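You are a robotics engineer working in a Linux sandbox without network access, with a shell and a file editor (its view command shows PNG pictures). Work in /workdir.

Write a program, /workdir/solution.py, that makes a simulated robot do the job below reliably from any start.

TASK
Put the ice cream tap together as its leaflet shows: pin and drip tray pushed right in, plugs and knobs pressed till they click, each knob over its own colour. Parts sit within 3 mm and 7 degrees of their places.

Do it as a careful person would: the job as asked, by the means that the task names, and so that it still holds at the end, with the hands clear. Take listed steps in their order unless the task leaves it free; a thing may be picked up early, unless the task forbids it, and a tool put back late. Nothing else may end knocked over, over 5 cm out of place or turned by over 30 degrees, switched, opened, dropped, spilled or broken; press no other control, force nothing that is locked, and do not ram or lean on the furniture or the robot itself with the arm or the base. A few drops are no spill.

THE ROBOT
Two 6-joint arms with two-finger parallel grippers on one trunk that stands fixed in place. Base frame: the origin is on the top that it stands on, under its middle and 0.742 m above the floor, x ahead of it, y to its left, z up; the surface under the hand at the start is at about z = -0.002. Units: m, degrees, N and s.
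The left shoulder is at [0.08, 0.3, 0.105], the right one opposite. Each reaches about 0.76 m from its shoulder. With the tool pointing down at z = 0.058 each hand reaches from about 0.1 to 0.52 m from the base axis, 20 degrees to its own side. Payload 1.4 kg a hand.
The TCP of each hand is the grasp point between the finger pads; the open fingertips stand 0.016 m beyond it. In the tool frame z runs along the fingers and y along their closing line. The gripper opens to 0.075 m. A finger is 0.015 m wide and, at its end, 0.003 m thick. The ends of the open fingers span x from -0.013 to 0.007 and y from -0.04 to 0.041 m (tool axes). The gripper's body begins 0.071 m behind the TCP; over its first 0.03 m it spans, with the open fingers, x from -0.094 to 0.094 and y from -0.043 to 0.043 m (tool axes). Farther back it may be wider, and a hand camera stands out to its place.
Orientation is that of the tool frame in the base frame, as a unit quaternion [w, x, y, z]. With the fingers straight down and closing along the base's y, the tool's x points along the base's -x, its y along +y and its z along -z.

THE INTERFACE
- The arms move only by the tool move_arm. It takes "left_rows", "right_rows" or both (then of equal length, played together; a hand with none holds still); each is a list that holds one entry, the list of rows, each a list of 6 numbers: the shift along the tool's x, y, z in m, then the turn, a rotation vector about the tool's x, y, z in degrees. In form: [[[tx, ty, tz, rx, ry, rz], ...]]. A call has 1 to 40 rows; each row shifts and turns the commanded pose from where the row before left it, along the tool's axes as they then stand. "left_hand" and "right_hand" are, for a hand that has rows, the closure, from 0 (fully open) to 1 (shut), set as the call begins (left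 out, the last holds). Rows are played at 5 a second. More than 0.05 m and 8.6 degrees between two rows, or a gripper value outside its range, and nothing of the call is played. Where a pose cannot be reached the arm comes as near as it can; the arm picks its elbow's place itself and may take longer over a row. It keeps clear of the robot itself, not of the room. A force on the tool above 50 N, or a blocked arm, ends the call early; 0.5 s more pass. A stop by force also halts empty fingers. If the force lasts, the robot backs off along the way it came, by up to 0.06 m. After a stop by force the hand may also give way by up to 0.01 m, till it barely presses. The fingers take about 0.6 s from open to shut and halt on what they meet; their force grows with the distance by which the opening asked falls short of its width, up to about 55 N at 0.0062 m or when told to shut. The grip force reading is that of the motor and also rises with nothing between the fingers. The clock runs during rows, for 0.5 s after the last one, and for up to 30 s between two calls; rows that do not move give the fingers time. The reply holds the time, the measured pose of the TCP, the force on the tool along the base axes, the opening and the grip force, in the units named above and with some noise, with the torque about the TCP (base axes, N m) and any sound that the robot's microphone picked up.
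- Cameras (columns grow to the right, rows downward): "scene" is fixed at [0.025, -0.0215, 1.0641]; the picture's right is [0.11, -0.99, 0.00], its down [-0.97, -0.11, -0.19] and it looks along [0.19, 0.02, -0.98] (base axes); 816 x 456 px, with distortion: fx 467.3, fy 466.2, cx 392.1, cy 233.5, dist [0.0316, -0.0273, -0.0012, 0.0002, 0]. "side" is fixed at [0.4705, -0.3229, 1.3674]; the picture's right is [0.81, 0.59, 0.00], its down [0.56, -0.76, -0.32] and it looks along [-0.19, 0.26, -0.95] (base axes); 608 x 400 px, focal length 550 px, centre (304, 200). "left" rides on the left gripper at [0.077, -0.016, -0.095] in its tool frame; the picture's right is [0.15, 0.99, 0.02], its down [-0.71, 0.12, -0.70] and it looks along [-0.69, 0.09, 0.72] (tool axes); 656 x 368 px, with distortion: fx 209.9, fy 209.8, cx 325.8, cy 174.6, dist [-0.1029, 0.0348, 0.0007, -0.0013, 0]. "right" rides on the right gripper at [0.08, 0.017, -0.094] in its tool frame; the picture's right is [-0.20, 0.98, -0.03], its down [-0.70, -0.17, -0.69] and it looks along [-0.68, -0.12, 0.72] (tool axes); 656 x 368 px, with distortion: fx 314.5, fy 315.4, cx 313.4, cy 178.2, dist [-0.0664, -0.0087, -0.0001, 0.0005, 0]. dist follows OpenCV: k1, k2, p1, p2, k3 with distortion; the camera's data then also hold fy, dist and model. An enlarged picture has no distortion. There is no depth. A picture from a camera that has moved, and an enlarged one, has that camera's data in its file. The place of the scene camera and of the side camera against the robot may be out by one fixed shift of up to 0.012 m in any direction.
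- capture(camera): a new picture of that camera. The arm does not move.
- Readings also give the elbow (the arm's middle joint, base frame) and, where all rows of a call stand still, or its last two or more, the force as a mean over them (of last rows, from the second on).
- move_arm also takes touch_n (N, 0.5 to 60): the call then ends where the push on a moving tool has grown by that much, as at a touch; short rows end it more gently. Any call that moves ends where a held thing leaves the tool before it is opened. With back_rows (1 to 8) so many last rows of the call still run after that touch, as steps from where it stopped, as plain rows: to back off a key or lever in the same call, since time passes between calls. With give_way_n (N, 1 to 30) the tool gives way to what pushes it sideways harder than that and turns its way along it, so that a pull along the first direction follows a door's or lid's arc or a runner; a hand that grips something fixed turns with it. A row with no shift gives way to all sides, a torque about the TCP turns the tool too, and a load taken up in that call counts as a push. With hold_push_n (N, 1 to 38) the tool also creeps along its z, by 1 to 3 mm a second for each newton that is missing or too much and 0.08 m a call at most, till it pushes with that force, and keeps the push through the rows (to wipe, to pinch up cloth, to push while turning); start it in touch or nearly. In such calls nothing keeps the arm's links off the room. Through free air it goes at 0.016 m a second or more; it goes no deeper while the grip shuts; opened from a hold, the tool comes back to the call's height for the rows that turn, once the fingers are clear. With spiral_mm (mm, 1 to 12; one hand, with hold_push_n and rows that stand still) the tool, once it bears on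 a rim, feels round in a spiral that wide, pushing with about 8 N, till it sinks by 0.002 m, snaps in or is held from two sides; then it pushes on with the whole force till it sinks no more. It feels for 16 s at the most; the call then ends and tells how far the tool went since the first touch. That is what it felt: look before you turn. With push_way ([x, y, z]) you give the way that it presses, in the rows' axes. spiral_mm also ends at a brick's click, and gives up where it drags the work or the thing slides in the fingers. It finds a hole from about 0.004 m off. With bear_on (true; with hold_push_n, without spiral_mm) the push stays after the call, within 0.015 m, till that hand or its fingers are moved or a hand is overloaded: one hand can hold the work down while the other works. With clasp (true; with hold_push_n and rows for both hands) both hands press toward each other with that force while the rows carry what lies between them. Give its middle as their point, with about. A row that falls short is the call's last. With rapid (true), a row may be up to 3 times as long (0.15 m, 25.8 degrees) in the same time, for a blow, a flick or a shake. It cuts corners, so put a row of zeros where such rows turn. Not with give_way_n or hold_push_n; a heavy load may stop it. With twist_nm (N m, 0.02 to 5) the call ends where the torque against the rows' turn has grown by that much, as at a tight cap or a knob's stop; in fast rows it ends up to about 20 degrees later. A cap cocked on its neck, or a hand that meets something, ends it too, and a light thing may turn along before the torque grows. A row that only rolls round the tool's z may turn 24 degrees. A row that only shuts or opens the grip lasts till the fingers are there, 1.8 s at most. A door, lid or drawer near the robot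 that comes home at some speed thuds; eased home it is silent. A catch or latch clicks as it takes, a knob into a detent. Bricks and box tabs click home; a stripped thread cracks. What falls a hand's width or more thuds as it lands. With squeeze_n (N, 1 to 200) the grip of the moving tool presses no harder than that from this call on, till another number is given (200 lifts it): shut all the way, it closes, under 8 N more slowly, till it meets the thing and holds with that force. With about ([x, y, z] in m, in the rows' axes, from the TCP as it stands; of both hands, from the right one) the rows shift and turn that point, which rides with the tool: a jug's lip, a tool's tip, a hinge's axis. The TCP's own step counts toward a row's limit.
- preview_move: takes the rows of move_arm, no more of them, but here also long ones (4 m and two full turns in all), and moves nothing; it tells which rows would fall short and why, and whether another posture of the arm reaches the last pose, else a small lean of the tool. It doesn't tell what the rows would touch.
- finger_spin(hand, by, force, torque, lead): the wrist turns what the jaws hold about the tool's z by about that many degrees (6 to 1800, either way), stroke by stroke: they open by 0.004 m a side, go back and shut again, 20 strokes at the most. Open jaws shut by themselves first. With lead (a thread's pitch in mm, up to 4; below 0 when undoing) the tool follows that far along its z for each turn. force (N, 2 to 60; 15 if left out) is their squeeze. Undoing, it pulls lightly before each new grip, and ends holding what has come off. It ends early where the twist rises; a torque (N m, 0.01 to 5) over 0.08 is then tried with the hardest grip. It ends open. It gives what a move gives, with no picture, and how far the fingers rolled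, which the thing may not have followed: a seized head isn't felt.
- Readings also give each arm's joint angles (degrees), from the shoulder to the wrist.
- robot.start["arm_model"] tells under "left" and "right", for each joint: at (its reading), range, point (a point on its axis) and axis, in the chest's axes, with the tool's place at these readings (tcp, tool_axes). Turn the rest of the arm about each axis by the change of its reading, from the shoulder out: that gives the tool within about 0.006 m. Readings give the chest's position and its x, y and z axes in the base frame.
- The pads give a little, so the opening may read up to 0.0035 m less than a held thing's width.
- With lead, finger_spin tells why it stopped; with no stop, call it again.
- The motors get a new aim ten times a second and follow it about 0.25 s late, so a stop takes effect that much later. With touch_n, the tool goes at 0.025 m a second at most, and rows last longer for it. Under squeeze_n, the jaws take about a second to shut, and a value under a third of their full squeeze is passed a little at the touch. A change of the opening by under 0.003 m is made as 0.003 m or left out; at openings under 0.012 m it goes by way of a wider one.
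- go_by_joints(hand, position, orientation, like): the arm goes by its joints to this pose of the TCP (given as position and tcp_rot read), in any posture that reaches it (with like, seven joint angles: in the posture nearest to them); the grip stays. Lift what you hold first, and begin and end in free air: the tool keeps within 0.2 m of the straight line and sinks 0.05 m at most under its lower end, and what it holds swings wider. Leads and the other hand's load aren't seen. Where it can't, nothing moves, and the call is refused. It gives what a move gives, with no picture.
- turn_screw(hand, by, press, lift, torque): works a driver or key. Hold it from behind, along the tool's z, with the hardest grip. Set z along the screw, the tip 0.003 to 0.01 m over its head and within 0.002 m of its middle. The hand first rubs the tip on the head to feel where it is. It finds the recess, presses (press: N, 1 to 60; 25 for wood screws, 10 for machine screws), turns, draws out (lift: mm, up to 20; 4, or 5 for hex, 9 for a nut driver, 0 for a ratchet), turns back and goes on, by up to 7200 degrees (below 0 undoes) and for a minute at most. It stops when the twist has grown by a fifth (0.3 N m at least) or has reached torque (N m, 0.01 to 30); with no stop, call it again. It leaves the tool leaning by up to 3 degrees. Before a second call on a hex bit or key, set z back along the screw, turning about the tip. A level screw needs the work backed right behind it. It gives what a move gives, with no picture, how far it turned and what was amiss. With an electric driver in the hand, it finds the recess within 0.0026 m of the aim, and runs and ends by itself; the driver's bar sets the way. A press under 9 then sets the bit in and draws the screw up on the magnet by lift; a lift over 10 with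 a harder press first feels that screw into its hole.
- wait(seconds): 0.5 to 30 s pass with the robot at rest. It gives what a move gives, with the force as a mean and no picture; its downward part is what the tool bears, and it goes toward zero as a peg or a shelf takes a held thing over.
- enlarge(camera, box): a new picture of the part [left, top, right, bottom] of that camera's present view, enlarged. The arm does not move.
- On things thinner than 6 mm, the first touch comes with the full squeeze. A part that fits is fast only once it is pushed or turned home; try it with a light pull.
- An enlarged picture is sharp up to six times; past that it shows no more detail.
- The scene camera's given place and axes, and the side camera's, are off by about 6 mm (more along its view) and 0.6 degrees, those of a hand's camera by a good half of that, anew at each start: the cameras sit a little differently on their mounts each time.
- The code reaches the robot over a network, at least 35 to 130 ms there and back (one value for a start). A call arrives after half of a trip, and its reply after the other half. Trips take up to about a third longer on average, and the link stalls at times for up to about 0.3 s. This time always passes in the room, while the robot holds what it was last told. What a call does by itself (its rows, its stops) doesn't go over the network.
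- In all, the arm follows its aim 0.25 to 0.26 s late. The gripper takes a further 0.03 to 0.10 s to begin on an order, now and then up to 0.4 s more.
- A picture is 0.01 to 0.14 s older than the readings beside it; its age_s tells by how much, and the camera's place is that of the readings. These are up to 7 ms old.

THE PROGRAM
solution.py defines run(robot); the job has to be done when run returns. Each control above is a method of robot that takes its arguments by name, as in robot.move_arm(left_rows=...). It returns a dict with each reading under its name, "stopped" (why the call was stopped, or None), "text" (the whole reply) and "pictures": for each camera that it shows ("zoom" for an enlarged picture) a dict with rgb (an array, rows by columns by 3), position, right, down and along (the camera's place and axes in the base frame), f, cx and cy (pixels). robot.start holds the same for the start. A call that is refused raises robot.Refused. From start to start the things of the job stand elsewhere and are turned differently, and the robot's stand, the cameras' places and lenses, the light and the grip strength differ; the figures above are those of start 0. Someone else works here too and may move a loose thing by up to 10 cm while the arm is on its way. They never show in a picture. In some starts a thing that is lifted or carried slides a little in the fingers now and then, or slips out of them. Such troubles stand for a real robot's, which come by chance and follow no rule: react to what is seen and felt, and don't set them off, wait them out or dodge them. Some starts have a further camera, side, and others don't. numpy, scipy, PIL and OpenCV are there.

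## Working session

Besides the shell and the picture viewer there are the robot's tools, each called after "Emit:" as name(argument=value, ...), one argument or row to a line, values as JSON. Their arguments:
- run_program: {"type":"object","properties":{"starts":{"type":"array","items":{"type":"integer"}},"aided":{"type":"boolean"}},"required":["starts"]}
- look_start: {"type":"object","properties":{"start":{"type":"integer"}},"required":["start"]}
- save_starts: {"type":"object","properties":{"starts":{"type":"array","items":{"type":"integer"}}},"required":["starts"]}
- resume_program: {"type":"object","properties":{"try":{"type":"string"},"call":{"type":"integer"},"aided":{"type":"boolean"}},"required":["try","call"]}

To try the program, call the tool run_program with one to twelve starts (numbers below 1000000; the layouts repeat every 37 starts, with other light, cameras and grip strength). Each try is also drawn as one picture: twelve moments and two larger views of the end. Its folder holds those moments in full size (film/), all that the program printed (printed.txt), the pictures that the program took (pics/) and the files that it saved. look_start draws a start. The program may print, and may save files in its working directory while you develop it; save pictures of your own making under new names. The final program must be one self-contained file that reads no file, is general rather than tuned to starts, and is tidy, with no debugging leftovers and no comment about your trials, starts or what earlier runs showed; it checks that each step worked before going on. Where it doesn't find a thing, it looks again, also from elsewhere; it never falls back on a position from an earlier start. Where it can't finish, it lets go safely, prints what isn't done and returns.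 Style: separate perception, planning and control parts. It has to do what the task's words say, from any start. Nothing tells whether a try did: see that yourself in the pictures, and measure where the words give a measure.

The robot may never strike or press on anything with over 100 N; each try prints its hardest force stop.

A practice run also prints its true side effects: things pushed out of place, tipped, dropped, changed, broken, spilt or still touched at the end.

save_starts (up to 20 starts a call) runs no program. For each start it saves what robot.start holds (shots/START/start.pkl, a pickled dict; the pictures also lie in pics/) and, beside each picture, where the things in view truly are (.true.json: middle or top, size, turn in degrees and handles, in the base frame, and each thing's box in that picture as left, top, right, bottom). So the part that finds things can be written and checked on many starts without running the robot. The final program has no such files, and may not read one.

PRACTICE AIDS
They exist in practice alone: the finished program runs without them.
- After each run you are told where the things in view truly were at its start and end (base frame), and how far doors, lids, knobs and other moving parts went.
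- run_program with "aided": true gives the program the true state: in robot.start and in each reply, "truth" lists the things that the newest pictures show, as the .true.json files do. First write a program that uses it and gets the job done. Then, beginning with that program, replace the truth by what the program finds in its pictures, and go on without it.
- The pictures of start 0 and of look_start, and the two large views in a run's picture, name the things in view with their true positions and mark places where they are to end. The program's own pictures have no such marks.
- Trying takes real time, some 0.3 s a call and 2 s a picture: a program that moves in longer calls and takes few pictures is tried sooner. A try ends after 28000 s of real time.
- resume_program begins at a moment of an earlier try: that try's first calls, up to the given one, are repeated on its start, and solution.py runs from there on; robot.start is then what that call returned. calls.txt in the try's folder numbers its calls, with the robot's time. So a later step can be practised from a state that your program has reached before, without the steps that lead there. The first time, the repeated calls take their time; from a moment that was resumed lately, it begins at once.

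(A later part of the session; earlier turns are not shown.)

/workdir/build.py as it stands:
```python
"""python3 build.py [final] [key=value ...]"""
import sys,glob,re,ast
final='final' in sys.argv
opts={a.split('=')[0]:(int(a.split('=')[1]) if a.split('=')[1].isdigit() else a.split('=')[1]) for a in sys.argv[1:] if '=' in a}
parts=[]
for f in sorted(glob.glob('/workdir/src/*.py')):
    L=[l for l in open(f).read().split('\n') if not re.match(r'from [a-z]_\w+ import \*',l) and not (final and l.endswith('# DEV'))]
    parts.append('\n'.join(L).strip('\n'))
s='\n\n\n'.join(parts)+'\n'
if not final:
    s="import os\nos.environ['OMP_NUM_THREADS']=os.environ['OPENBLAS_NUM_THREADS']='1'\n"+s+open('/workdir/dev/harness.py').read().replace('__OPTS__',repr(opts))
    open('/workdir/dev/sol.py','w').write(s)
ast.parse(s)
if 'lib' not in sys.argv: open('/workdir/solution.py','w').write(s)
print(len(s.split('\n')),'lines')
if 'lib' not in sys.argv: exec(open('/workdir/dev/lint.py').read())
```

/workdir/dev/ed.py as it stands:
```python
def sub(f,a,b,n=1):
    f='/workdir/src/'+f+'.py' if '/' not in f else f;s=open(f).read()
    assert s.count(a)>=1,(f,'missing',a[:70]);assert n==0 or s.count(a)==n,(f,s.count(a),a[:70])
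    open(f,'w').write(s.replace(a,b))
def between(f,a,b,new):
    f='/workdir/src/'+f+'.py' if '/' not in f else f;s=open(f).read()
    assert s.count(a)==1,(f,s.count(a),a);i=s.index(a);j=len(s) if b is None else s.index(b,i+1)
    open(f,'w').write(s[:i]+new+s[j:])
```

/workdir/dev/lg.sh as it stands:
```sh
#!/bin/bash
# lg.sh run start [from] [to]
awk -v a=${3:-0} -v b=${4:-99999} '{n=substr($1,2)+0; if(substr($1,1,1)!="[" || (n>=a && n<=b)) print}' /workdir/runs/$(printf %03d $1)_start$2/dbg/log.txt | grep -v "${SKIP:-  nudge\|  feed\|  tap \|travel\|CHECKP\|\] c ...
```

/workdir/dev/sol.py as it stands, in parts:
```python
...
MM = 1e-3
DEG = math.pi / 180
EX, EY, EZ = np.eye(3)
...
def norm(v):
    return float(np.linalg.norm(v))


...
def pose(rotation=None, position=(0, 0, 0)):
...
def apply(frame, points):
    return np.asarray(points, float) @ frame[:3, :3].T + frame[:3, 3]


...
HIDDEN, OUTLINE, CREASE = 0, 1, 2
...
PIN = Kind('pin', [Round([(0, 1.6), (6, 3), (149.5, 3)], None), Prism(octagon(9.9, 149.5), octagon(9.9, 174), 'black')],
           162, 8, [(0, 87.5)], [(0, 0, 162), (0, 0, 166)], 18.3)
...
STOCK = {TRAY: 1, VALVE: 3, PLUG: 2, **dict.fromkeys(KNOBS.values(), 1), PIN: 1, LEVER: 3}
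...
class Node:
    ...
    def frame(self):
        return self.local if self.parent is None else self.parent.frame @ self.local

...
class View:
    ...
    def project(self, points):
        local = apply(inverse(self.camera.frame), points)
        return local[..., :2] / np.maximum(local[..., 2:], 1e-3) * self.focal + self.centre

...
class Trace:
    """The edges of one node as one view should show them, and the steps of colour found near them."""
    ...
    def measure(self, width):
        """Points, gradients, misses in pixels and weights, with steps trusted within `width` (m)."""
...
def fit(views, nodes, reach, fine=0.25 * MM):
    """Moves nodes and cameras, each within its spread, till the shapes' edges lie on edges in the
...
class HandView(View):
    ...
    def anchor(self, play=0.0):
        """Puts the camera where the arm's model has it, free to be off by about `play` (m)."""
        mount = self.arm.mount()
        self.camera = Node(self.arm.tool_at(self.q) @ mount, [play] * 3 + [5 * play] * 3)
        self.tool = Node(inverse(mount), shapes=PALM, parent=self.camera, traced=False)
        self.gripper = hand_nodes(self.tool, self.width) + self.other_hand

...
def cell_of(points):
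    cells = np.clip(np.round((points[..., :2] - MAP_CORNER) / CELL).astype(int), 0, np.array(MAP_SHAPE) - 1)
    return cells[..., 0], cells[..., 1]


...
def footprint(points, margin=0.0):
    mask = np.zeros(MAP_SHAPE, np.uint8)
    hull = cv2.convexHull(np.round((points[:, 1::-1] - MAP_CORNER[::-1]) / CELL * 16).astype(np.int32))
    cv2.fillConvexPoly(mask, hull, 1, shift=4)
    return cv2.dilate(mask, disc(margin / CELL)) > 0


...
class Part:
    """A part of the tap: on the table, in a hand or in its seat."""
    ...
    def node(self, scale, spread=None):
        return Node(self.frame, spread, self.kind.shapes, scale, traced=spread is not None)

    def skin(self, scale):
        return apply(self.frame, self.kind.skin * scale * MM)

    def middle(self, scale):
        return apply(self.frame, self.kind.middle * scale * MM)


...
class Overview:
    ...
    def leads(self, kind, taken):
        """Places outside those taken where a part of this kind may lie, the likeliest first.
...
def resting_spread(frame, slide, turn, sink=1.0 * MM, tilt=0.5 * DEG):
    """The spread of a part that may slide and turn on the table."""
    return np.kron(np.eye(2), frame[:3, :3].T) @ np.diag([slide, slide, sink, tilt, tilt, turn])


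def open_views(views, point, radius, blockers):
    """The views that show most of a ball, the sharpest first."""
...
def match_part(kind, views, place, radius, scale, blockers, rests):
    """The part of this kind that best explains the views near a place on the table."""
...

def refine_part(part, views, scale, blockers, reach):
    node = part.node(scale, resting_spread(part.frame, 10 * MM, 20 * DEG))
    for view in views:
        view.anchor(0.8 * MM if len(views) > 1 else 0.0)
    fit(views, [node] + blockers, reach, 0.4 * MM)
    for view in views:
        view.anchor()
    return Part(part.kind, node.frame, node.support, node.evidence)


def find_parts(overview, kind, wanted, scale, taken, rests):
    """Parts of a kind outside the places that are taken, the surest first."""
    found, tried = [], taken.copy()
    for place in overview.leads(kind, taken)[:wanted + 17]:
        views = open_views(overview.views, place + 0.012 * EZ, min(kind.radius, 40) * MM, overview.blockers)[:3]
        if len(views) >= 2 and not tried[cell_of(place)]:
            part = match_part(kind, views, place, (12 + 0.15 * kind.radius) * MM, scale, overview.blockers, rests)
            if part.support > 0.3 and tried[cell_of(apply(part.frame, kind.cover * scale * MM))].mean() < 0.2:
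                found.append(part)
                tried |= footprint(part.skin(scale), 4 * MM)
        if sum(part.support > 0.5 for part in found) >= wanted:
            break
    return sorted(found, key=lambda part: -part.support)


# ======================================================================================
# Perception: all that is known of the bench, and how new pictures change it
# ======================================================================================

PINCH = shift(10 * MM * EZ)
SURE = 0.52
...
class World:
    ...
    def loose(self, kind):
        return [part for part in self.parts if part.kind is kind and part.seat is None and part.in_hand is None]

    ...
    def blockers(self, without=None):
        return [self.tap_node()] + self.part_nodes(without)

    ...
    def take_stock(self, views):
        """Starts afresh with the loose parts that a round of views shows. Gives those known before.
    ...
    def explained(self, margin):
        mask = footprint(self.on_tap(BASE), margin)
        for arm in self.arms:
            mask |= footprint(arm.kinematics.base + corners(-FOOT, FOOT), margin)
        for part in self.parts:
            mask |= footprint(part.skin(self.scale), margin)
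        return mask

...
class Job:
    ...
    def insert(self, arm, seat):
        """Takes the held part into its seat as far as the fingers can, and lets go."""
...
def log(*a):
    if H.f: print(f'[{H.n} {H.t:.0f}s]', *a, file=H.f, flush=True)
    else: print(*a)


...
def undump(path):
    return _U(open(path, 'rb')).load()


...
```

View /workdir/tmp/m.png

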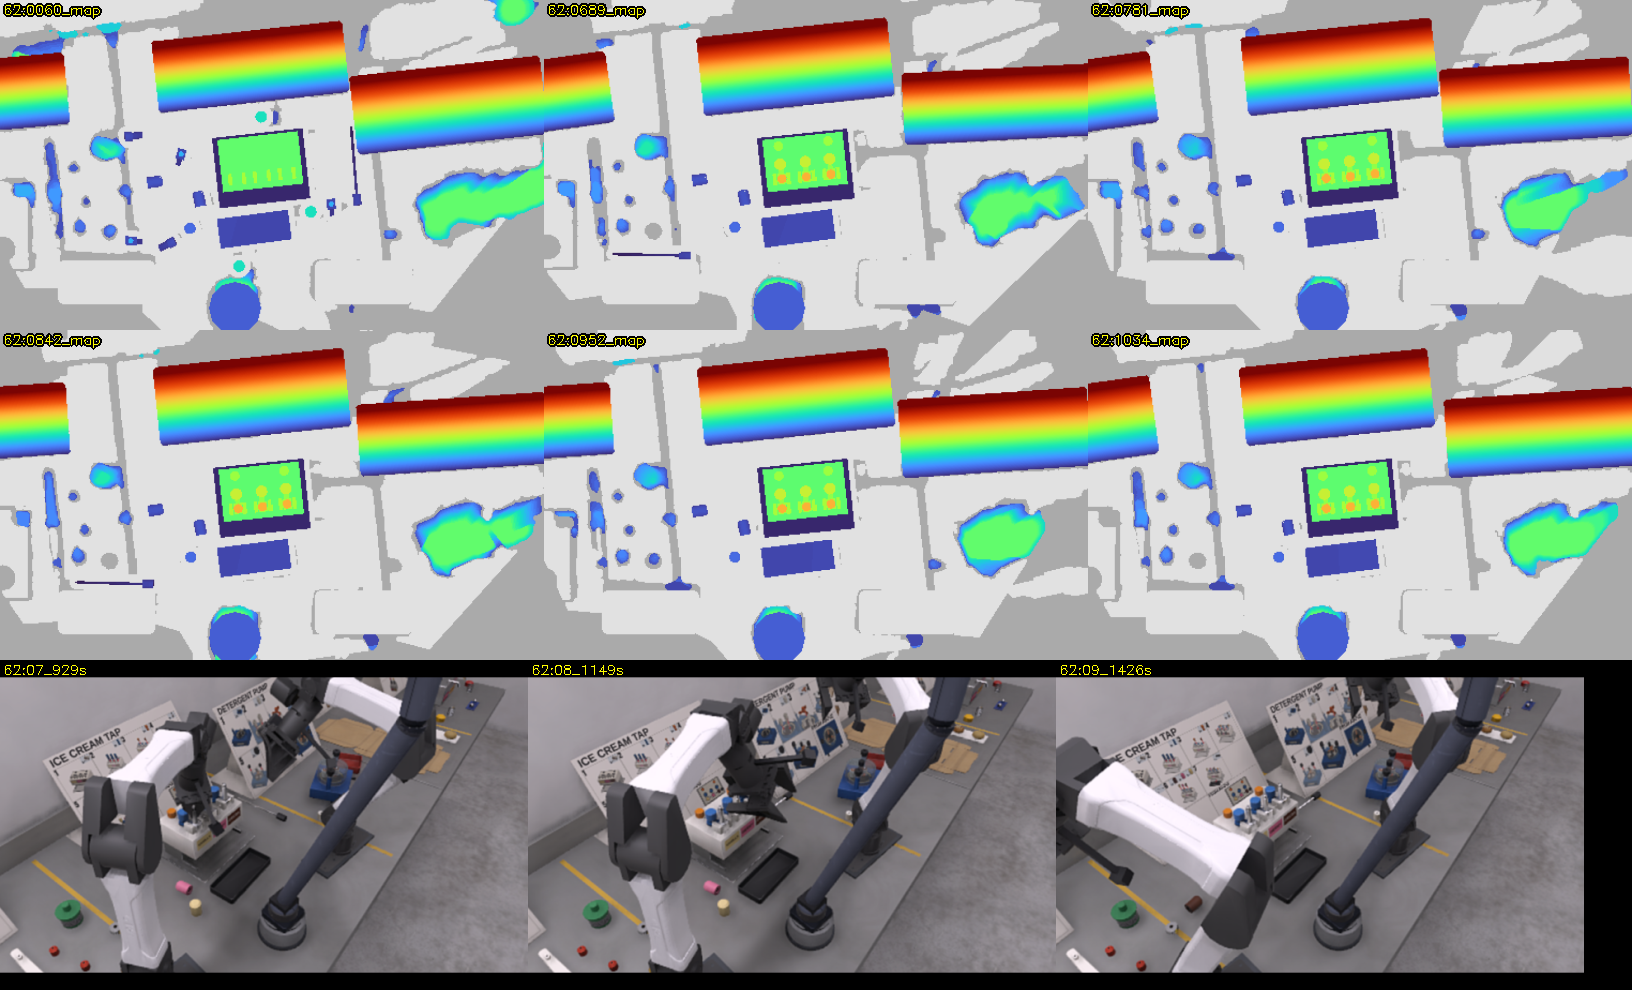

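```bash
cd /workdir && dev/lg.sh 33 62 616 860 | grep -v "stock" | cut -c1-150 | head -50; grep -o "('pin', [0-9.]*)" runs/033_start62/dbg/log.txt | tr '\n' ' '; grep -n "^PIN" -B1 -A6 src/c_models.py; cat > dev/t_pin.py <<'E'
import sys,glob,os,re; sys.path.insert(0,'/workdir/dev')
from sol import *
w,views=undump(sorted(glob.glob(f'/workdir/runs/033_start62/dbg/*_survey.pkl'))[int(sys.argv[1])])
w.take_stock(views)
false=[p for p in w.parts if p.kind is PIN]
w.parts=[p for p in w.parts if p.kind is not PIN]
o=w.overview; L=o.leads(PIN,w.explained(3*MM))
print([tuple(l[:2].round(3).tolist()) for l in L[:20]])
t=np.array([0.375,-0.335,w.table])
vs=open_views(o.views,t+0.012*EZ,40*MM,o.blockers); print(len(vs))
vs2=open_views(o.views,t+0.012*EZ,10*MM,o.blockers[:1]); print(len(vs2))
p=match_part(PIN,vs2[:3],t,0.03,w.scale,o.blockers[:1],range(len(PIN.rests))); print(p.support,p.middle(w.scale),p.frame[:3,2])
crops=[]
for part,V in [(p,vs2[:5])]+[(f,open_views(o.views,f.middle(w.scale),40*MM,o.blockers)[:3]) for f in false]:
  for v in V:
    m=part.skin(w.scale).mean(0); c=v.project(m); r=v.focal*0.14/norm(m-v.camera.frame[:3,3])
    im=np.clip(v.rgb,0,255).astype(np.uint8); n=part.node(w.scale,[]); tr=Trace(v,n,[n]+o.blockers[:1],1.2*MM)
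    if len(tr.points): tr.measure(0.4*MM)
    for px,f in zip(tr.pixels[::2],tr.fit[::2]): cv2.circle(im,tuple(int(x) for x in px),1,(0,255,0) if f>.25 else (255,0,0),-1)
    crops.append(cv2.resize(cv2.getRectSubPix(im,(int(2*r),int(2*r)),tuple(map(float,c))),(380,380))[...,::-1])
crops+=[crops[0]*0]*(-len(crops)%4)
cv2.imwrite('/workdir/tmp/m.png',np.vstack([np.hstack(crops[k:k+4]) for k in range(0,len(crops),4)]))
E
python3 dev/t_pin.py 1
```

```text
[616 948s] seated 0.69 135 [0.917 0.452 0.288]
[616 948s] checked lever True True True
[616 948s] transfer pin [-33. 73.3 124.4] right 8.0 lean -80 None
[619 956s] recognise pin 0.67 0.0 [0.252 -0.286 0.002] (0.66, ([0.8, -0.4, 1.5, 0.2, 0. , -180. ]))
[625 964s] picked pin miss 0.8 width 18.4
[628 967s] held 0.61 34 [-0.1 -0. 0.5 0.1 -0.7 0.4] [40. 47. 36. 45. 18. -21. 13.]
[632 981s] !! move_arm {'stopped': 'stopped in row 4 (right hand): the held thing left the tool; the commanded pose is now the measured one', 'stopped
[632 981s] SETBACK the right arm was stopped: stopped in row 4 (right hand): the held thing left the tool; the commanded pose is now the measured one 
[635 984s] renewed True [0.16 0.06 -0.38 0.08 -0.13 0.32]
[637 990s] renewed True [-0.02 -0.07 -0.04 -0.25 -0.19 -0.04]
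[685 1092s] seated 0.74 111 [-0.335 0.246 0.125]
[685 1092s] checked lever True True True
[687 1092s] seated 0.69 123 [1.018 0.305 0.195]
[687 1092s] checked lever True True True
[689 1092s] seated 0.67 124 [0.985 0.497 0.212]
[689 1092s] checked lever True True True
[689 1092s] transfer pin [-33. 73.3 124.4] left 1.8 lean 80 (13, ([0.095, -0.063, -0.006]), 0.019242960359169982, 0.012303834612632516)
[690 1115s] !! move_arm {'left hand out of reach, approached as far as the arm can': "row 22 (row 22: the arm would meet the robot's body; short by 0.
[690 1115s] SETBACK the left arm did not get where it was sent 
[694 1120s] renewed True [0.04 -0.21 -0.59 -0.23 0.48 -0.16]
[744 1232s] seated 0.74 122 [-0.279 0.318 0.072]
[744 1232s] checked lever True True True
[746 1232s] seated 0.68 140 [1.022 0.405 0.246]
[746 1232s] checked lever True True True
[748 1232s] seated 0.73 143 [0.973 0.446 0.241]
[748 1232s] checked lever True True True
[752 1266s] recognise pin 0.35 0.0 [0.359 -0.141 0.002] (0.31, ([0.7, -4.6, 11.4, 0. , 0.2, -0. ]))
[757 1286s] recognise pin 0.28 0.0 [0.123 0.235 0.002] None
[761 1302s] recognise pin 0.31 0.0 [-0.036 0.191 0. ] None
[768 1334s] recognise pin 0.32 0.0 [0.196 0.397 0.002] None
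[772 1344s] recognise pin 0.13 0.0 [0.308 0.612 0.002] None
[776 1355s] recognise pin 0.31 0.0 [0.355 -0.166 0.002] None
[781 1375s] seated 0.1 132 [60. 0. 0.]
[781 1375s] checked pin False False False
[781 1375s] SETBACK a part is not in sight 
[833 1492s] seated 0.73 112 [-0.31 0.228 0.184]
[833 1492s] checked lever True True True
[835 1492s] seated 0.67 123 [1.042 0.316 0.223]
[835 1492s] checked lever True True True
[837 1492s] seated 0.66 124 [1.032 0.53 0.095]
[837 1492s] checked lever True True True
[842 1536s] recognise pin 0.41 0.0 [0.126 0.203 0.002] (0.21, ([0.9, 4.8, 16.5, -0.1, -0.6, 180. ]))
[842 1536s] transfer pin [-33. 73.3 124.4] left 6.3 lean 60 (11, ([0.102, -0.063, -0.005]), 0.01924187944566193, 0.005)
[846 1555s] recognise pin 0.47 0.0 [0.119 0.186 0.002] (0.28, ([-0.4, 4.8, 16.7, -0.7, 0. , -0. ]))
[846 1555s] transfer pin [-33. 73.3 124.4] left 5.7 lean 60 (12, ([0.105, -0.068, -0.005]), 0.01924187944566193, 0.005)
[850 1566s] recognise pin 0.49 0.0 [0.119 0.186 0.003] (0.49, ([0.1, -0.8, -0.1, -0.2, 0. , -0. ]))
[858 1576s] picked pin miss 1.1 width 0.0
[859 1578s] SETBACK the fingers missed the pin 
('pin', 0.51) ('pin', 0.51) ('pin', 0.42) ('pin', 0.48) ('pin', 0.47) ('pin', 0.46) 99-LEVER_BERTH = [Round([(25, 10), (68, 10)], None)]
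100:PIN = Kind('pin', [Round([(0, 1.6), (6, 3), (149.5, 3)], None), Prism(octagon(9.9, 149.5), octagon(9.9, 174), 'black')],
101-           162, 8, [(0, 87.5)], [(0, 0, 162), (0, 0, 166)], 18.3)
102-TRAY = Kind('drip tray', [Box((-34, -80.3, 0), (34, 80.3, 20.5), 'black', 3.5, creases=False)],
103-            10, 2, [(0, 0)], [(-32.5, y, 14) for y in (0, -25, 25)], 3.2)
104-STOCK = {TRAY: 1, VALVE: 3, PLUG: 2, **dict.fromkeys(KNOBS.values(), 1), PIN: 1, LEVER: 3}
105-
106-
[(0.015, 0.188), (-0.055, -0.202), (0.352, -0.178), (0.195, 0.365), (0.368, -0.328), (0.725, -0.49), (0.112, 0.26), (0.112, 0.318), (0.27, 0.505), (0.062, 0.012), (0.008, -0.308), (0.107, -0.205), (0.465, -0.37), (0.075, 0.188), (0.06, -0.188), (-0.088, -0.27), (0.13, 0.54), (0.282, 0.773), (0.035, -0.188), (-0.032, 0.225)]
5
7
0.5417354709565693 [ 0.369 -0.323  0.002] [ 0.048 -0.998  0.045]
```

View /workdir/tmp/m.png

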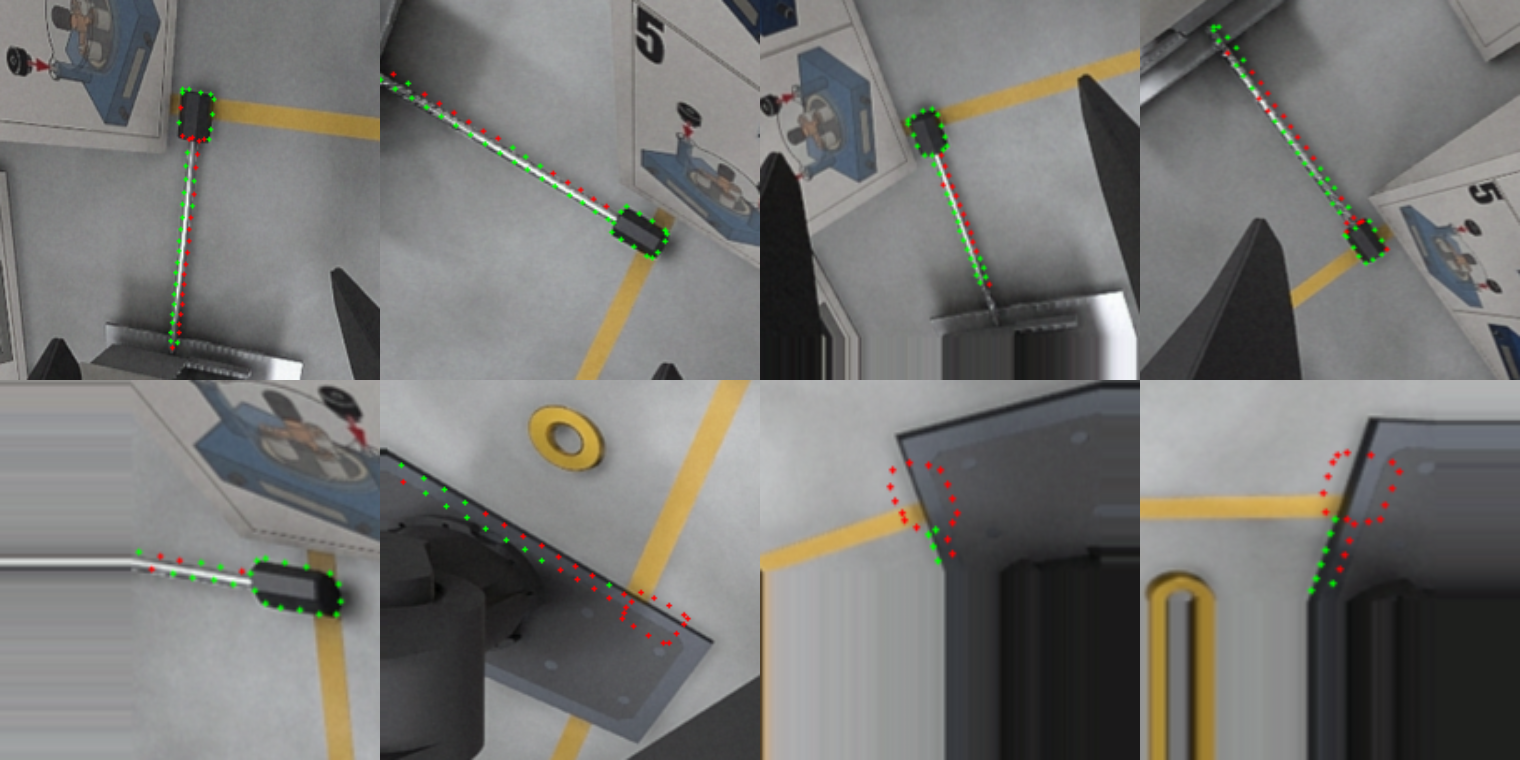

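```bash
cd /workdir && sed -n '30,76p;150,275p' src/d_fit.py; grep -n "def twin" -A8 src/c_models.py; grep -n "support" src/*.py | grep -v DEV | grep -v "^src/d_fit" | wc -l
```

```text
def sample(image, pixels):
    flat = np.asarray(pixels, np.float32).reshape(-1, 2)
    padded = np.resize(flat, (math.ceil(max(len(flat), 1) / 512), 512, 2))
    values = cv2.remap(image, padded, None, cv2.INTER_LINEAR, borderMode=cv2.BORDER_REPLICATE)
    return values.reshape((-1,) + image.shape[2:])[:len(flat)].reshape(np.shape(pixels)[:-1] + image.shape[2:])


class Node:
    """Something rigid whose pose is sought. The columns of `spread` are the twists, along its own
    axes, by which the pose may be off (one standard deviation each)."""

    def __init__(self, frame, spread=None, shapes=(), scale=1.0, scale_spread=0.0, parent=None, traced=True):
        self.start, self.start_scale = frame, scale
        self.shapes, self.parent, self.traced = shapes, parent, traced
        spread = np.zeros((6, 0)) if spread is None or not len(spread) else np.asarray(spread, float)
        spread = np.diag(spread)[:, spread > 0] if spread.ndim == 1 else spread
        self.spread = np.vstack([spread, np.zeros(spread.shape[1])])
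        if scale_spread:
            self.spread = np.column_stack([self.spread, np.eye(7)[6] * scale_spread])
        self.state = np.zeros(self.spread.shape[1])
        self.covariance = self.spread @ self.spread.T
        self.support, self.evidence, self.points, self.shaded = 0.0, 0.0, 0, False

    @property
    def local(self):
        return self.start @ small_motion(self.spread @ self.state)

    @property
    def frame(self):
        return self.local if self.parent is None else self.parent.frame @ self.local

    @property
    def scale(self):
        return self.start_scale * (1 + self.spread[6] @ self.state)

    def lineage(self):
        return [self] + (self.parent.lineage() if self.parent else [])

    def pull(self, points, gradients, own):
        """How readings with these gradients at these points change with the state."""
        frame = self.frame
        offsets, gradients = (points - frame[:3, 3]) @ frame[:3, :3], gradients @ frame[:3, :3]
        growth = (offsets * gradients).sum(1, keepdims=True) * own
        return np.hstack([gradients, np.cross(offsets, gradients), growth]) @ self.spread


        self.per_metre = view.focal / np.maximum((world - eye) @ view.camera.frame[:3, 2], 0.02)
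        self.fit = np.zeros(len(keep))
        if len(keep) and reach:
            self.search(int(np.clip(reach * np.median(self.per_metre), 4, 70)))

    def search(self, reach, kept=4):
        steps = np.arange(-reach - 4, reach + 5)
        line = self.pixels[:, None] + steps[:, None] * self.normal[:, None]
        colours = np.mean([sample(self.view.rgb, line + k * self.tangent[:, None]) for k in (-2, -1, 0, 1, 2)], 0)
        shade = colours[:, 4:-4].mean(2) + 30
        slope = np.linalg.norm(colours[:, 2:] - colours[:, :-2], axis=2)[:, 2:-2]
        before, middle, after = slope[:, :-2], slope[:, 1:-1], slope[:, 2:]
        inside = (colours[:, :-8] + colours[:, 1:-7] + colours[:, 2:-6]) / 3
        outside = (colours[:, 8:] + colours[:, 7:-1] + colours[:, 6:-2]) / 3
        contrast = middle / shade
        merit = ((middle >= before) & (middle > after)) * ramp(contrast, 0.02, 0.05) * contrast / (contrast + 0.06)
        merit *= self.view.shows(line[:, 4:-4], 2)
        for i in np.unique(self.owner):
            rows = (self.owner == i) & (self.code == OUTLINE)
            merit[rows] *= self.plausible(self.node.shapes[i].colour, inside[rows], outside[rows])
            if isinstance(self.node.shapes[i], Stripe):
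                merit[self.owner == i] = ramp(tint_of(colours[self.owner == i, 4:-4])[..., 0], 0.05, 0.3)
        offset = steps[4:-4] + np.clip(0.5 * (after - before) / (2 * middle - before - after + 1e-6), -0.5, 0.5)
        best = np.argsort(-merit * np.exp(-0.5 * (offset / reach) ** 2), axis=1)[:, :kept]
        self.offsets, self.merits = np.take_along_axis(offset, best, 1), np.take_along_axis(merit, best, 1)

    def plausible(self, colour, inside, outside):
        if colour in TINTS:
            in_shade = 0.6 * self.node.shaded * ramp(inside.mean(-1) / (outside.mean(-1) + 5), 0.45, 0.25)
            return np.maximum(ramp(likeness(inside, colour) - 0.8 * likeness(outside, colour), 0.1, 0.6), in_shade)
        if colour == 'black':
            return ramp((inside.mean(-1) + 5) / (outside.mean(-1) + 5) - 0.15 * self.node.shaded, 0.9, 0.55)
        if colour == 'shade':
            return 1.0 * (inside.mean(-1) < outside.mean(-1))
        return 1.0

    def measure(self, width):
        """Points, gradients, misses in pixels and weights, with steps trusted within `width` (m)."""
        camera = self.view.camera.frame
        world = apply(self.node.frame, self.points * self.node.scale * MM)
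        pixels = self.view.project(world)
        misses = self.offsets - ((pixels - self.pixels) * self.normal).sum(1, keepdims=True)
        width = np.maximum(width * self.per_metre, 0.8)
        trust = self.merits / (1 + (misses / width[:, None]) ** 2 / 2) ** 2
        best = trust.argmax(1)[:, None]
        miss, self.fit = np.take_along_axis(misses, best, 1)[:, 0], np.take_along_axis(trust, best, 1)[:, 0]
        depthwise = -((pixels - self.view.centre) * self.normal).sum(1) / self.view.focal
        gradients = np.column_stack([self.normal, depthwise]) @ camera[:3, :3].T * self.per_metre[:, None]
        return world, gradients, miss, self.fit * np.where(self.code == CREASE, 0.25, 1) / (2.5 * width) ** 2


def fit(views, nodes, reach, fine=0.25 * MM):
    """Moves nodes and cameras, each within its spread, till the shapes' edges lie on edges in the
    pictures. `reach` is how far off they may be at first. Sets each node's support, the share of its
    outline that was found, and its evidence, the length of edge (mm) found beyond what chance gives."""
    free = []
    for node in list(nodes) + [view.camera for view in views]:
        free += [n for n in node.lineage() if len(n.state) and n not in free]
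    ends = np.cumsum([0] + [len(n.state) for n in free])
    span = {node: slice(a, b) for node, a, b in zip(free, ends, ends[1:])}
    width, traces, normal = max(reach / 2, fine), [], np.eye(ends[-1])
    for _ in range(2 + max(0, round(math.log(width / fine, 2.5)))):
        traces = [Trace(view, node, nodes, 3 * width) for view in views for node in nodes if node.traced]
        traces = [trace for trace in traces if len(trace.points)]
        for share in (1.0, 1.0, 0.7, 0.5):
            normal, target = np.eye(ends[-1]), -np.concatenate([n.state for n in free] + [[]])
            for trace in traces:
                world, gradients, miss, weight = trace.measure(max(width * share, fine))
                rows = np.zeros((len(miss), ends[-1]))
                for sign, chain in ((1, trace.node.lineage()), (-1, trace.view.camera.lineage())):
                    for node in chain:
                        if node in span:
                            rows[:, span[node]] += sign * node.pull(world, gradients, node is trace.node and sign > 0)
                normal += (rows.T * weight) @ rows
                target += (rows.T * weight) @ miss
            change = np.linalg.solve(normal, target)
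            for node in free:
                node.state = node.state + change[span[node]]
        width = max(width / 2.5, fine)
    covariance = np.linalg.inv(normal)
    for node in free:
        node.covariance = node.spread @ covariance[span[node], span[node]] @ node.spread.T
    for node in nodes:
        fits = np.concatenate([t.fit[t.code == OUTLINE] for t in traces if t.node is node] + [[]])
        node.points, node.support = len(fits), float(fits.sum() / (len(fits) + 3))
        node.evidence = sum((t.fit - 0.33).sum() * t.step for t in traces if t.node is node)
    return traces


class Matcher:
    """Slides the edges of a node over a coarse copy of a picture, to find it from far off."""

    def __init__(self, view, point, radius, extent, grain):
        self.view, eye = view, view.camera.frame
        self.depth = max((point - eye[:3, 3]) @ eye[:3, 2], 0.03)
        self.step = max(grain * view.focal / self.depth, 0.7)
        self.reach = int(radius * view.focal / self.depth / self.step) + 1
        self.half = self.reach + int(min(extent * view.focal / self.depth, view.size.max()) / self.step) + 2
        self.middle = view.project(point)
        grid = np.moveaxis(np.mgrid[-self.half:self.half + 1, -self.half:self.half + 1], 0, -1)[..., ::-1]
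        self.pixels = self.middle + self.step * grid
        self.rgb = sample(cv2.GaussianBlur(view.rgb, (0, 0), 0.5 * self.step), self.pixels)
        self.inside, self.maps = view.shows(self.pixels, 1), {}

    def responses(self, colour):
        """For sixteen outward directions, how much each pixel looks like such an edge of this colour."""
        if colour not in self.maps:
            image = likeness(self.rgb, colour) if colour in TINTS else -np.log(self.rgb.mean(2) + 25)
            slope = -np.dstack([cv2.Sobel(image.astype(np.float32), -1, 1 - k, k) for k in (0, 1)]) / 8
            size = np.linalg.norm(slope, axis=2) + 1e-9
            signed = colour in TINTS or colour in ('black', 'shade')
            strength = self.inside * size ** 2 / (size ** 2 + (0.08 if signed else 0.025) ** 2)
            cosines = np.moveaxis(slope / size[..., None] @ ring(np.arange(16) * math.pi / 8)[:, :2].T, -1, 0)
            maps = (np.maximum(cosines, 0) if signed else cosines) ** 8 * strength
            self.maps[colour] = [cv2.GaussianBlur(cv2.dilate(m.astype(np.float32), np.ones((2, 2))), (3, 3), 0.7)
                                 for m in maps]
        return self.maps[colour]

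    def edges(self, node, nodes):
        """The points of a node's edges in view, and for each the map of responses and its weight."""
        trace = Trace(self.view, node, nodes, 0, spacing=2.5 * self.step)
        bins = np.round(np.arctan2(trace.normal[:, 1], trace.normal[:, 0]) * 8 / math.pi).astype(int) % 16
        maps = [self.responses(node.shapes[owner].colour if code == OUTLINE else None)[k]
                for k, owner, code in zip(bins, trace.owner, trace.code)]
        return apply(node.frame, trace.points * node.scale * MM), maps, np.where(trace.code == OUTLINE, 1.0, 0.5)

75:    def twin(self, scale):
76-        """The change of its pose that is hardest to see: a round part's ends swapped, any other turned half round."""
77-        return pose(rot_about(0, math.pi), EZ * self.skin[:, 2].max() * scale * MM) if self.fold == ROUND else spin(math.pi)
78-
79-    def yaws(self, rest, step):
80-        """The turns on the table in which it looks different."""
81-        upright = abs(self.rests[rest][2, 2]) > 0.9
82-        return spaced(0, 2 * math.pi / (self.fold if upright else 1), step)
83-
17
```

```bash
cd /workdir && python3 - <<'E'
import sys; sys.path.insert(0,'dev')
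from ed import *
between('f_table','def refine_part(',None,'''def refine_part(part, views, scale, blockers, reach):
    """The part as the views show it near this pose. They bear it out no better than what is coloured on it,
    for any straight edge looks like a bare shaft."""
    node = part.node(scale, resting_spread(part.frame, 10 * MM, 20 * DEG))
    for view in views:
        view.anchor(0.8 * MM if len(views) > 1 else 0.0)
    traces = [trace for trace in fit(views, [node] + blockers, reach, 0.4 * MM) if trace.node is node]
    for view in views:
        view.anchor()
    coloured = support_of([trace.fit[(trace.code == OUTLINE) & trace.solid[trace.owner]] for trace in traces])
    refine_part.last = node.support, coloured  # DEV
    return Part(part.kind, node.frame, min(node.support, coloured) if part.kind.colour else node.support, node.evidence)


def find_parts(overview, kind, wanted, scale, taken, rests):
    """Parts of a kind outside the places that are taken, the surest first. Of two that overlap, the surer counts."""
    matches, found = [], []
    for place in overview.leads(kind, taken)[:wanted + 17]:
        views = open_views(overview.views, place + 0.012 * EZ, min(kind.radius, 40) * MM, overview.blockers)[:3]
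        if len(views) >= 2:
            matches.append(match_part(kind, views, place, (12 + 0.15 * kind.radius) * MM, scale, overview.blockers, rests))
        found, claimed = [], taken.copy()
        for part in sorted(matches, key=lambda part: -part.support):
            if part.support > 0.3 and claimed[cell_of(apply(part.frame, kind.cover * scale * MM))].mean() < 0.2:
                found.append(part)
                claimed |= footprint(part.skin(scale), 4 * MM)
        if sum(part.support > 0.5 for part in found) >= wanted:
            break
    return found
''')
sub('d_fit','''        fits = np.concatenate([t.fit[t.code == OUTLINE] for t in traces if t.node is node] + [[]])
        node.points, node.support = len(fits), float(fits.sum() / (len(fits) + 3))
''','''        fits = [t.fit[t.code == OUTLINE] for t in traces if t.node is node]
        node.points, node.support = sum(map(len, fits)), support_of(fits)
''')
sub('d_fit','''def fit(views, nodes, reach''','''def support_of(fits):
    """The share of some traces' points that were found; a few points alone count for little."""
    return float(sum(map(np.sum, fits)) / (sum(map(len, fits)) + 3))


def fit(views, nodes, reach''')
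E
python3 build.py lib; cat > dev/t_stock3.py <<'E'
import sys,glob,os,re,ast; sys.path.insert(0,'/workdir/dev')
from sol import *
for f in sorted(glob.glob(f'/workdir/runs/{sys.argv[2]}/dbg/*_survey.pkl'))[int(sys.argv[1])::2]:
    w,views=undump(f); w.take_stock(views)
    k=sorted(glob.glob(os.path.dirname(f)+'/*_survey.pkl')).index(f)
    old=ast.literal_eval(re.findall(r'stock (.*)',open(os.path.dirname(f)+'/log.txt').read())[k])
    new=[(p.kind.name[:5],round(p.support,2)) for p in w.parts]
    diff=[(a,b) for a,b in zip(old,new) if a[0]!=b[0] or abs(a[1]-b[1])>0.02] if len(old)==len(new) else (len(old),len(new))
    print(re.findall(r'\d+',f),diff,[(p.middle(w.scale).round(2),round(p.support,2)) for p in w.loose(PIN)],flush=True)
E
(python3 dev/t_stock3.py 0 '033*' > tmp/a0.txt & python3 dev/t_stock3.py 1 '033*' > tmp/a1.txt; wait); sort tmp/a0.txt tmp/a1.txt | cut -c1-200
```

```text
3096 lines
['033', '57', '0056'] (13, 12) [(array([ 0.37, -0.26,  0.01]), 0.61)]
['033', '57', '0877'] (13, 12) []
['033', '58', '0056'] (13, 12) [(array([ 0.33, -0.14,  0.  ]), 0.59)]
['033', '59', '0056'] (13, 12) [(array([ 0.27, -0.22,  0.01]), 0.55)]
['033', '59', '0985'] [(('valve', 0.82), ('drip ', 0.88)), (('valve', 0.71), ('valve', 0.81)), (('plug', 0.81), ('valve', 0.71)), (('plug', 0.74), ('plug', 0.81)), (('vanil', 0.65), ('plug', 0.74)), (
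['033', '60', '0056'] (13, 12) [(array([ 0.36, -0.18, -0.  ]), 0.63)]
['033', '61', '0056'] (13, 12) [(array([ 0.29, -0.19,  0.  ]), 0.58)]
['033', '62', '0056'] (13, 12) [(array([ 0.25, -0.29,  0.  ]), 0.5)]
['033', '62', '0681'] (13, 12) [(array([ 0.37, -0.32,  0.  ]), 0.54)]
['033', '62', '0740'] (13, 12) [(array([ 0.37, -0.32,  0.  ]), 0.52)]
['033', '62', '0829'] (13, 12) [(array([ 0.37, -0.32,  0.  ]), 0.53)]
['033', '62', '0909'] (13, 12) [(array([ 0.37, -0.32,  0.  ]), 0.52)]
['033', '62', '1001'] (13, 12) [(array([ 0.37, -0.32,  0.  ]), 0.52)]
['033', '63', '0056'] (13, 12) [(array([ 0.29, -0.16,  0.  ]), 0.56)]
['033', '63', '1034'] [(('valve', 0.88), ('drip ', 0.89)), (('valve', 0.79), ('valve', 0.88)), (('valve', 0.76), ('valve', 0.79)), (('plug', 0.74), ('valve', 0.76)), (('plug', 0.65), ('plug', 0.74)), 
['033', '64', '0056'] (13, 12) [(array([ 0.32, -0.14,  0.  ]), 0.52)]
['033', '64', '0707'] (13, 12) []
['033', '65', '0056'] (13, 12) [(array([ 0.37, -0.2 ,  0.01]), 0.66)]
['033', '66', '0056'] (13, 12) [(array([ 0.2 , -0.26,  0.01]), 0.56)]
['033', '66', '0318'] (13, 12) [(array([ 0.2 , -0.26,  0.01]), 0.61)]
['033', '66', '1097'] [(('plug', 0.76), ('drip ', 0.87)), (('plug', 0.71), ('plug', 0.76)), (('vanil', 0.6), ('plug', 0.71)), (('berry', 0.62), ('vanil', 0.6)), (('cocoa', 0.82), ('berry', 0.62)), (('
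['033', '67', '0056'] (13, 12) [(array([ 0.24, -0.28,  0.01]), 0.51)]
['033', '67', '1125'] (13, 12) []
['033', '68', '0056'] (13, 12) [(array([ 0.21, -0.19,  0.01]), 0.55)]
```

```bash
cd /workdir && python3 - <<'E'
import sys; sys.path.insert(0,'dev')
from ed import *
sub('f_table','''    coloured = support_of([trace.fit[(trace.code == OUTLINE) & trace.solid[trace.owner]] for trace in traces])
    refine_part.last = node.support, coloured  # DEV
    return Part(part.kind, node.frame, min(node.support, coloured) if part.kind.colour else node.support, node.evidence)
''','''    telling = np.array([shape.colour == part.kind.colour for shape in node.shapes])
    support = support_of([trace.fit[(trace.code == OUTLINE) & telling[trace.owner]] for trace in traces])
    return Part(part.kind, node.frame, min(node.support, support), node.evidence)
''')
E
python3 build.py lib; python3 - <<'E'
import sys; sys.path.insert(0,'/workdir/dev')
from sol import *
for k in STOCK: print(k.name,k.colour,[s.colour for s in k.shapes])
E
sed -i 's/    diff=/    old.sort(); new.sort(); diff=/' dev/t_stock3.py
(python3 dev/t_stock3.py 0 '03[23]*' > tmp/a0.txt & python3 dev/t_stock3.py 1 '03[23]*' > tmp/a1.txt; wait); sort tmp/a0.txt tmp/a1.txt | cut -c1-200 | grep -v '\] \[\] \['
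```

```text
3096 lines
drip tray black ['black']
valve blue ['blue', None, None]
plug orange ['orange']
vanilla knob vanilla ['vanilla', None]
berry knob berry ['berry', None]
cocoa knob cocoa ['cocoa', None]
pin black [None, 'black']
lever None [None, None, None, 'shade', 'shade']
['032', '123', '0056'] [(('lever', 0.34), ('lever', 0.56))] [(array([ 0.37, -0.29,  0.  ]), 0.62)]
['032', '153', '0057'] [(('vanil', 0.68), ('vanil', 0.66))] [(array([ 0.37, -0.26,  0.01]), 0.65)]
['032', '154', '0056'] [(('lever', 0.56), ('lever', 0.54))] [(array([ 0.34, -0.3 ,  0.01]), 0.58)]
['032', '158', '0056'] [(('lever', 0.42), ('lever', 0.51)), (('lever', 0.63), ('lever', 0.65))] [(array([ 0.26, -0.3 , -0.  ]), 0.57)]
['033', '57', '0877'] [(('vanil', 0.56), ('vanil', 0.7))] []
['033', '62', '0681'] [(('drip ', 0.84), ('drip ', 0.86)), (('pin', 0.51), ('pin', 0.54))] [(array([ 0.37, -0.32,  0.  ]), 0.54)]
['033', '62', '0740'] [(('pin', 0.42), ('pin', 0.52)), (('vanil', 0.7), ('vanil', 0.73))] [(array([ 0.37, -0.32,  0.  ]), 0.52)]
['033', '62', '0829'] [(('pin', 0.48), ('pin', 0.53))] [(array([ 0.37, -0.32,  0.  ]), 0.53)]
['033', '62', '0909'] [(('pin', 0.47), ('pin', 0.52))] [(array([ 0.37, -0.32,  0.  ]), 0.52)]
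['033', '62', '1001'] [(('pin', 0.46), ('pin', 0.52))] [(array([ 0.37, -0.32,  0.  ]), 0.52)]
```

```bash
cd /workdir && for s in 59 63 66; do echo == $s; a=$(grep "transfer drip" runs/033_start$s/dbg/log.txt | tail -1 | tr -d '[' | cut -d' ' -f1); SKIP='  nudge\|  feed\|  tap \|travel\|CHECKP\|\] cal\|stock\|held\|settled\|recognise' W=130 dev/lg.sh 33 $s $a | tail -24; done
```

```text
== 59
[827 1241s] seated 0.73 87 [-0.218 0.416 0.296]
[827 1241s] transfer drip tray [-43. 0. 8.] right 0.8 lean 0 None
[837 1257s] picked drip tray miss 0.8 width 2.0
[848 1282s] offset [67.046 10.367 0.431]
[856 1289s] offset [55.148 2.05 0.234]
[865 1297s] offset [40.072 2.031 0.335]
[872 1305s] seated 0.68 160 [40.072 0.609 0.463]
[879 1328s] seated 0.59 206 [39.263 1.045 1.099]
[901 1353s] press 6.0 [-1.8 -1.1 -0.2] [45.3 -0.1 -0.4] [-0.1 0.6 -0.3]
[906 1357s] seated 0.71 129 [2.388 0.989 0.989]
[914 1367s] press 4.5 [0.5 -2.9 -0.9] [9.4 0. -0.9] [-0. 0.6 -0.2]
[915 1368s] press 9.0 [-4. -3.2 -0.8] [10.6 0.7 -0.3] [-0.3 0.2 -0.4]
[920 1372s] seated 0.7 132 [2.516 0.908 0.933]
[930 1384s] press 4.5 [-0.2 -4.4 0.1] [9.5 -1.1 -0.8] [-0.2 -0.1 -0.2]
[931 1385s] press 9.0 [-4.3 -3.7 0.5] [10.7 -0.3 -0.3] [-0.3 -0.3 -0.3]
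[936 1390s] seated 0.7 132 [2.541 1.127 0.976]
[936 1390s] SETBACK the drip tray does not go home 
[989 1511s] seated 0.61 224 [-1.573 0.819 1.613]
[989 1511s] checked drip tray False True True
[993 1524s] FINISH []
[993 1524s] END real 2221 cpu 189 pics 223
== 63
[878 1224s] seated 0.69 83 [-0.316 0.887 0.398]
[878 1224s] transfer drip tray [-43. 0. 8.] left 1.1 lean 0 None
[890 1245s] picked drip tray miss 1.3 width 2.2
[899 1262s] offset [67.497 8.902 1.78 ]
[909 1272s] offset [54.608 1.449 0.209]
[918 1281s] offset [40.618 4.845 0.565]
[925 1288s] seated 0.54 196 [40.844 2.442 0.649]
[931 1299s] seated 0.57 206 [39.961 0.736 0.593]
[953 1322s] press 6.0 [1. -1.6 -1.8] [44.9 1.9 -0.5] [-0.3 0.3 -0.5]
[958 1326s] seated 0.63 150 [2.782 1.413 1.553]
[965 1334s] press 4.5 [-0.1 -0.5 -0.9] [8.9 1.9 -0.6] [-0.5 0.2 -0.1]
[966 1335s] press 9.0 [-4.2 -0.5 -1.2] [9.9 3.4 -0.1] [-0.9 0.1 -0.3]
[971 1339s] seated 0.65 151 [2.212 1.537 1.547]
[979 1348s] press 4.5 [-0.3 0.6 -1.6] [8.4 1.1 -0.3] [-0.3 0.4 -0.4]
[980 1349s] press 9.0 [-5.5 0.8 -1.1] [9.3 2.1 0.3] [-0.6 0. -0.4]
[985 1353s] seated 0.66 153 [2.154 1.671 1.664]
[985 1353s] SETBACK the drip tray does not go home 
[1038 1468s] seated 0.54 184 [3.221 1.902 0.696]
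[1038 1468s] checked drip tray False False True
[1044 1488s] seated 0.77 132 [-1.46 1.357 1.16 ]
[1049 1504s] FINISH []
[1049 1504s] END real 2166 cpu 188 pics 229
== 66
[1000 1549s] seated 0.63 87 [-0.346 0.206 0.02 ]
[1000 1549s] transfer drip tray [-43. 0. 8.] right 0.4 lean 0 None
[1014 1570s] picked drip tray miss 1.0 width 2.3
[1023 1585s] offset [67.559 8.344 0.603]
[1032 1593s] offset [54.176 1.792 0.281]
[1041 1601s] offset [40.565 2.646 0.327]
[1048 1607s] seated 0.73 204 [40.123 1.791 0.307]
[1048 1607s] SETBACK there is no room to push the drip tray 
[1101 1724s] seated 0.57 229 [40.308 1.017 0.375]
[1101 1724s] checked drip tray False False True
[1107 1746s] seated 0.63 224 [40.433 1.81 0.288]
[1127 1766s] press 6.0 [-4.7 -3.2 0.7] [48.9 -12.8 0.2] [0. 0.1 0.3]
[1132 1770s] seated 0.71 135 [-1.018 1.365 0.332]
[1137 1788s] FINISH []
[1137 1788s] END real 2458 cpu 315 pics 248
```

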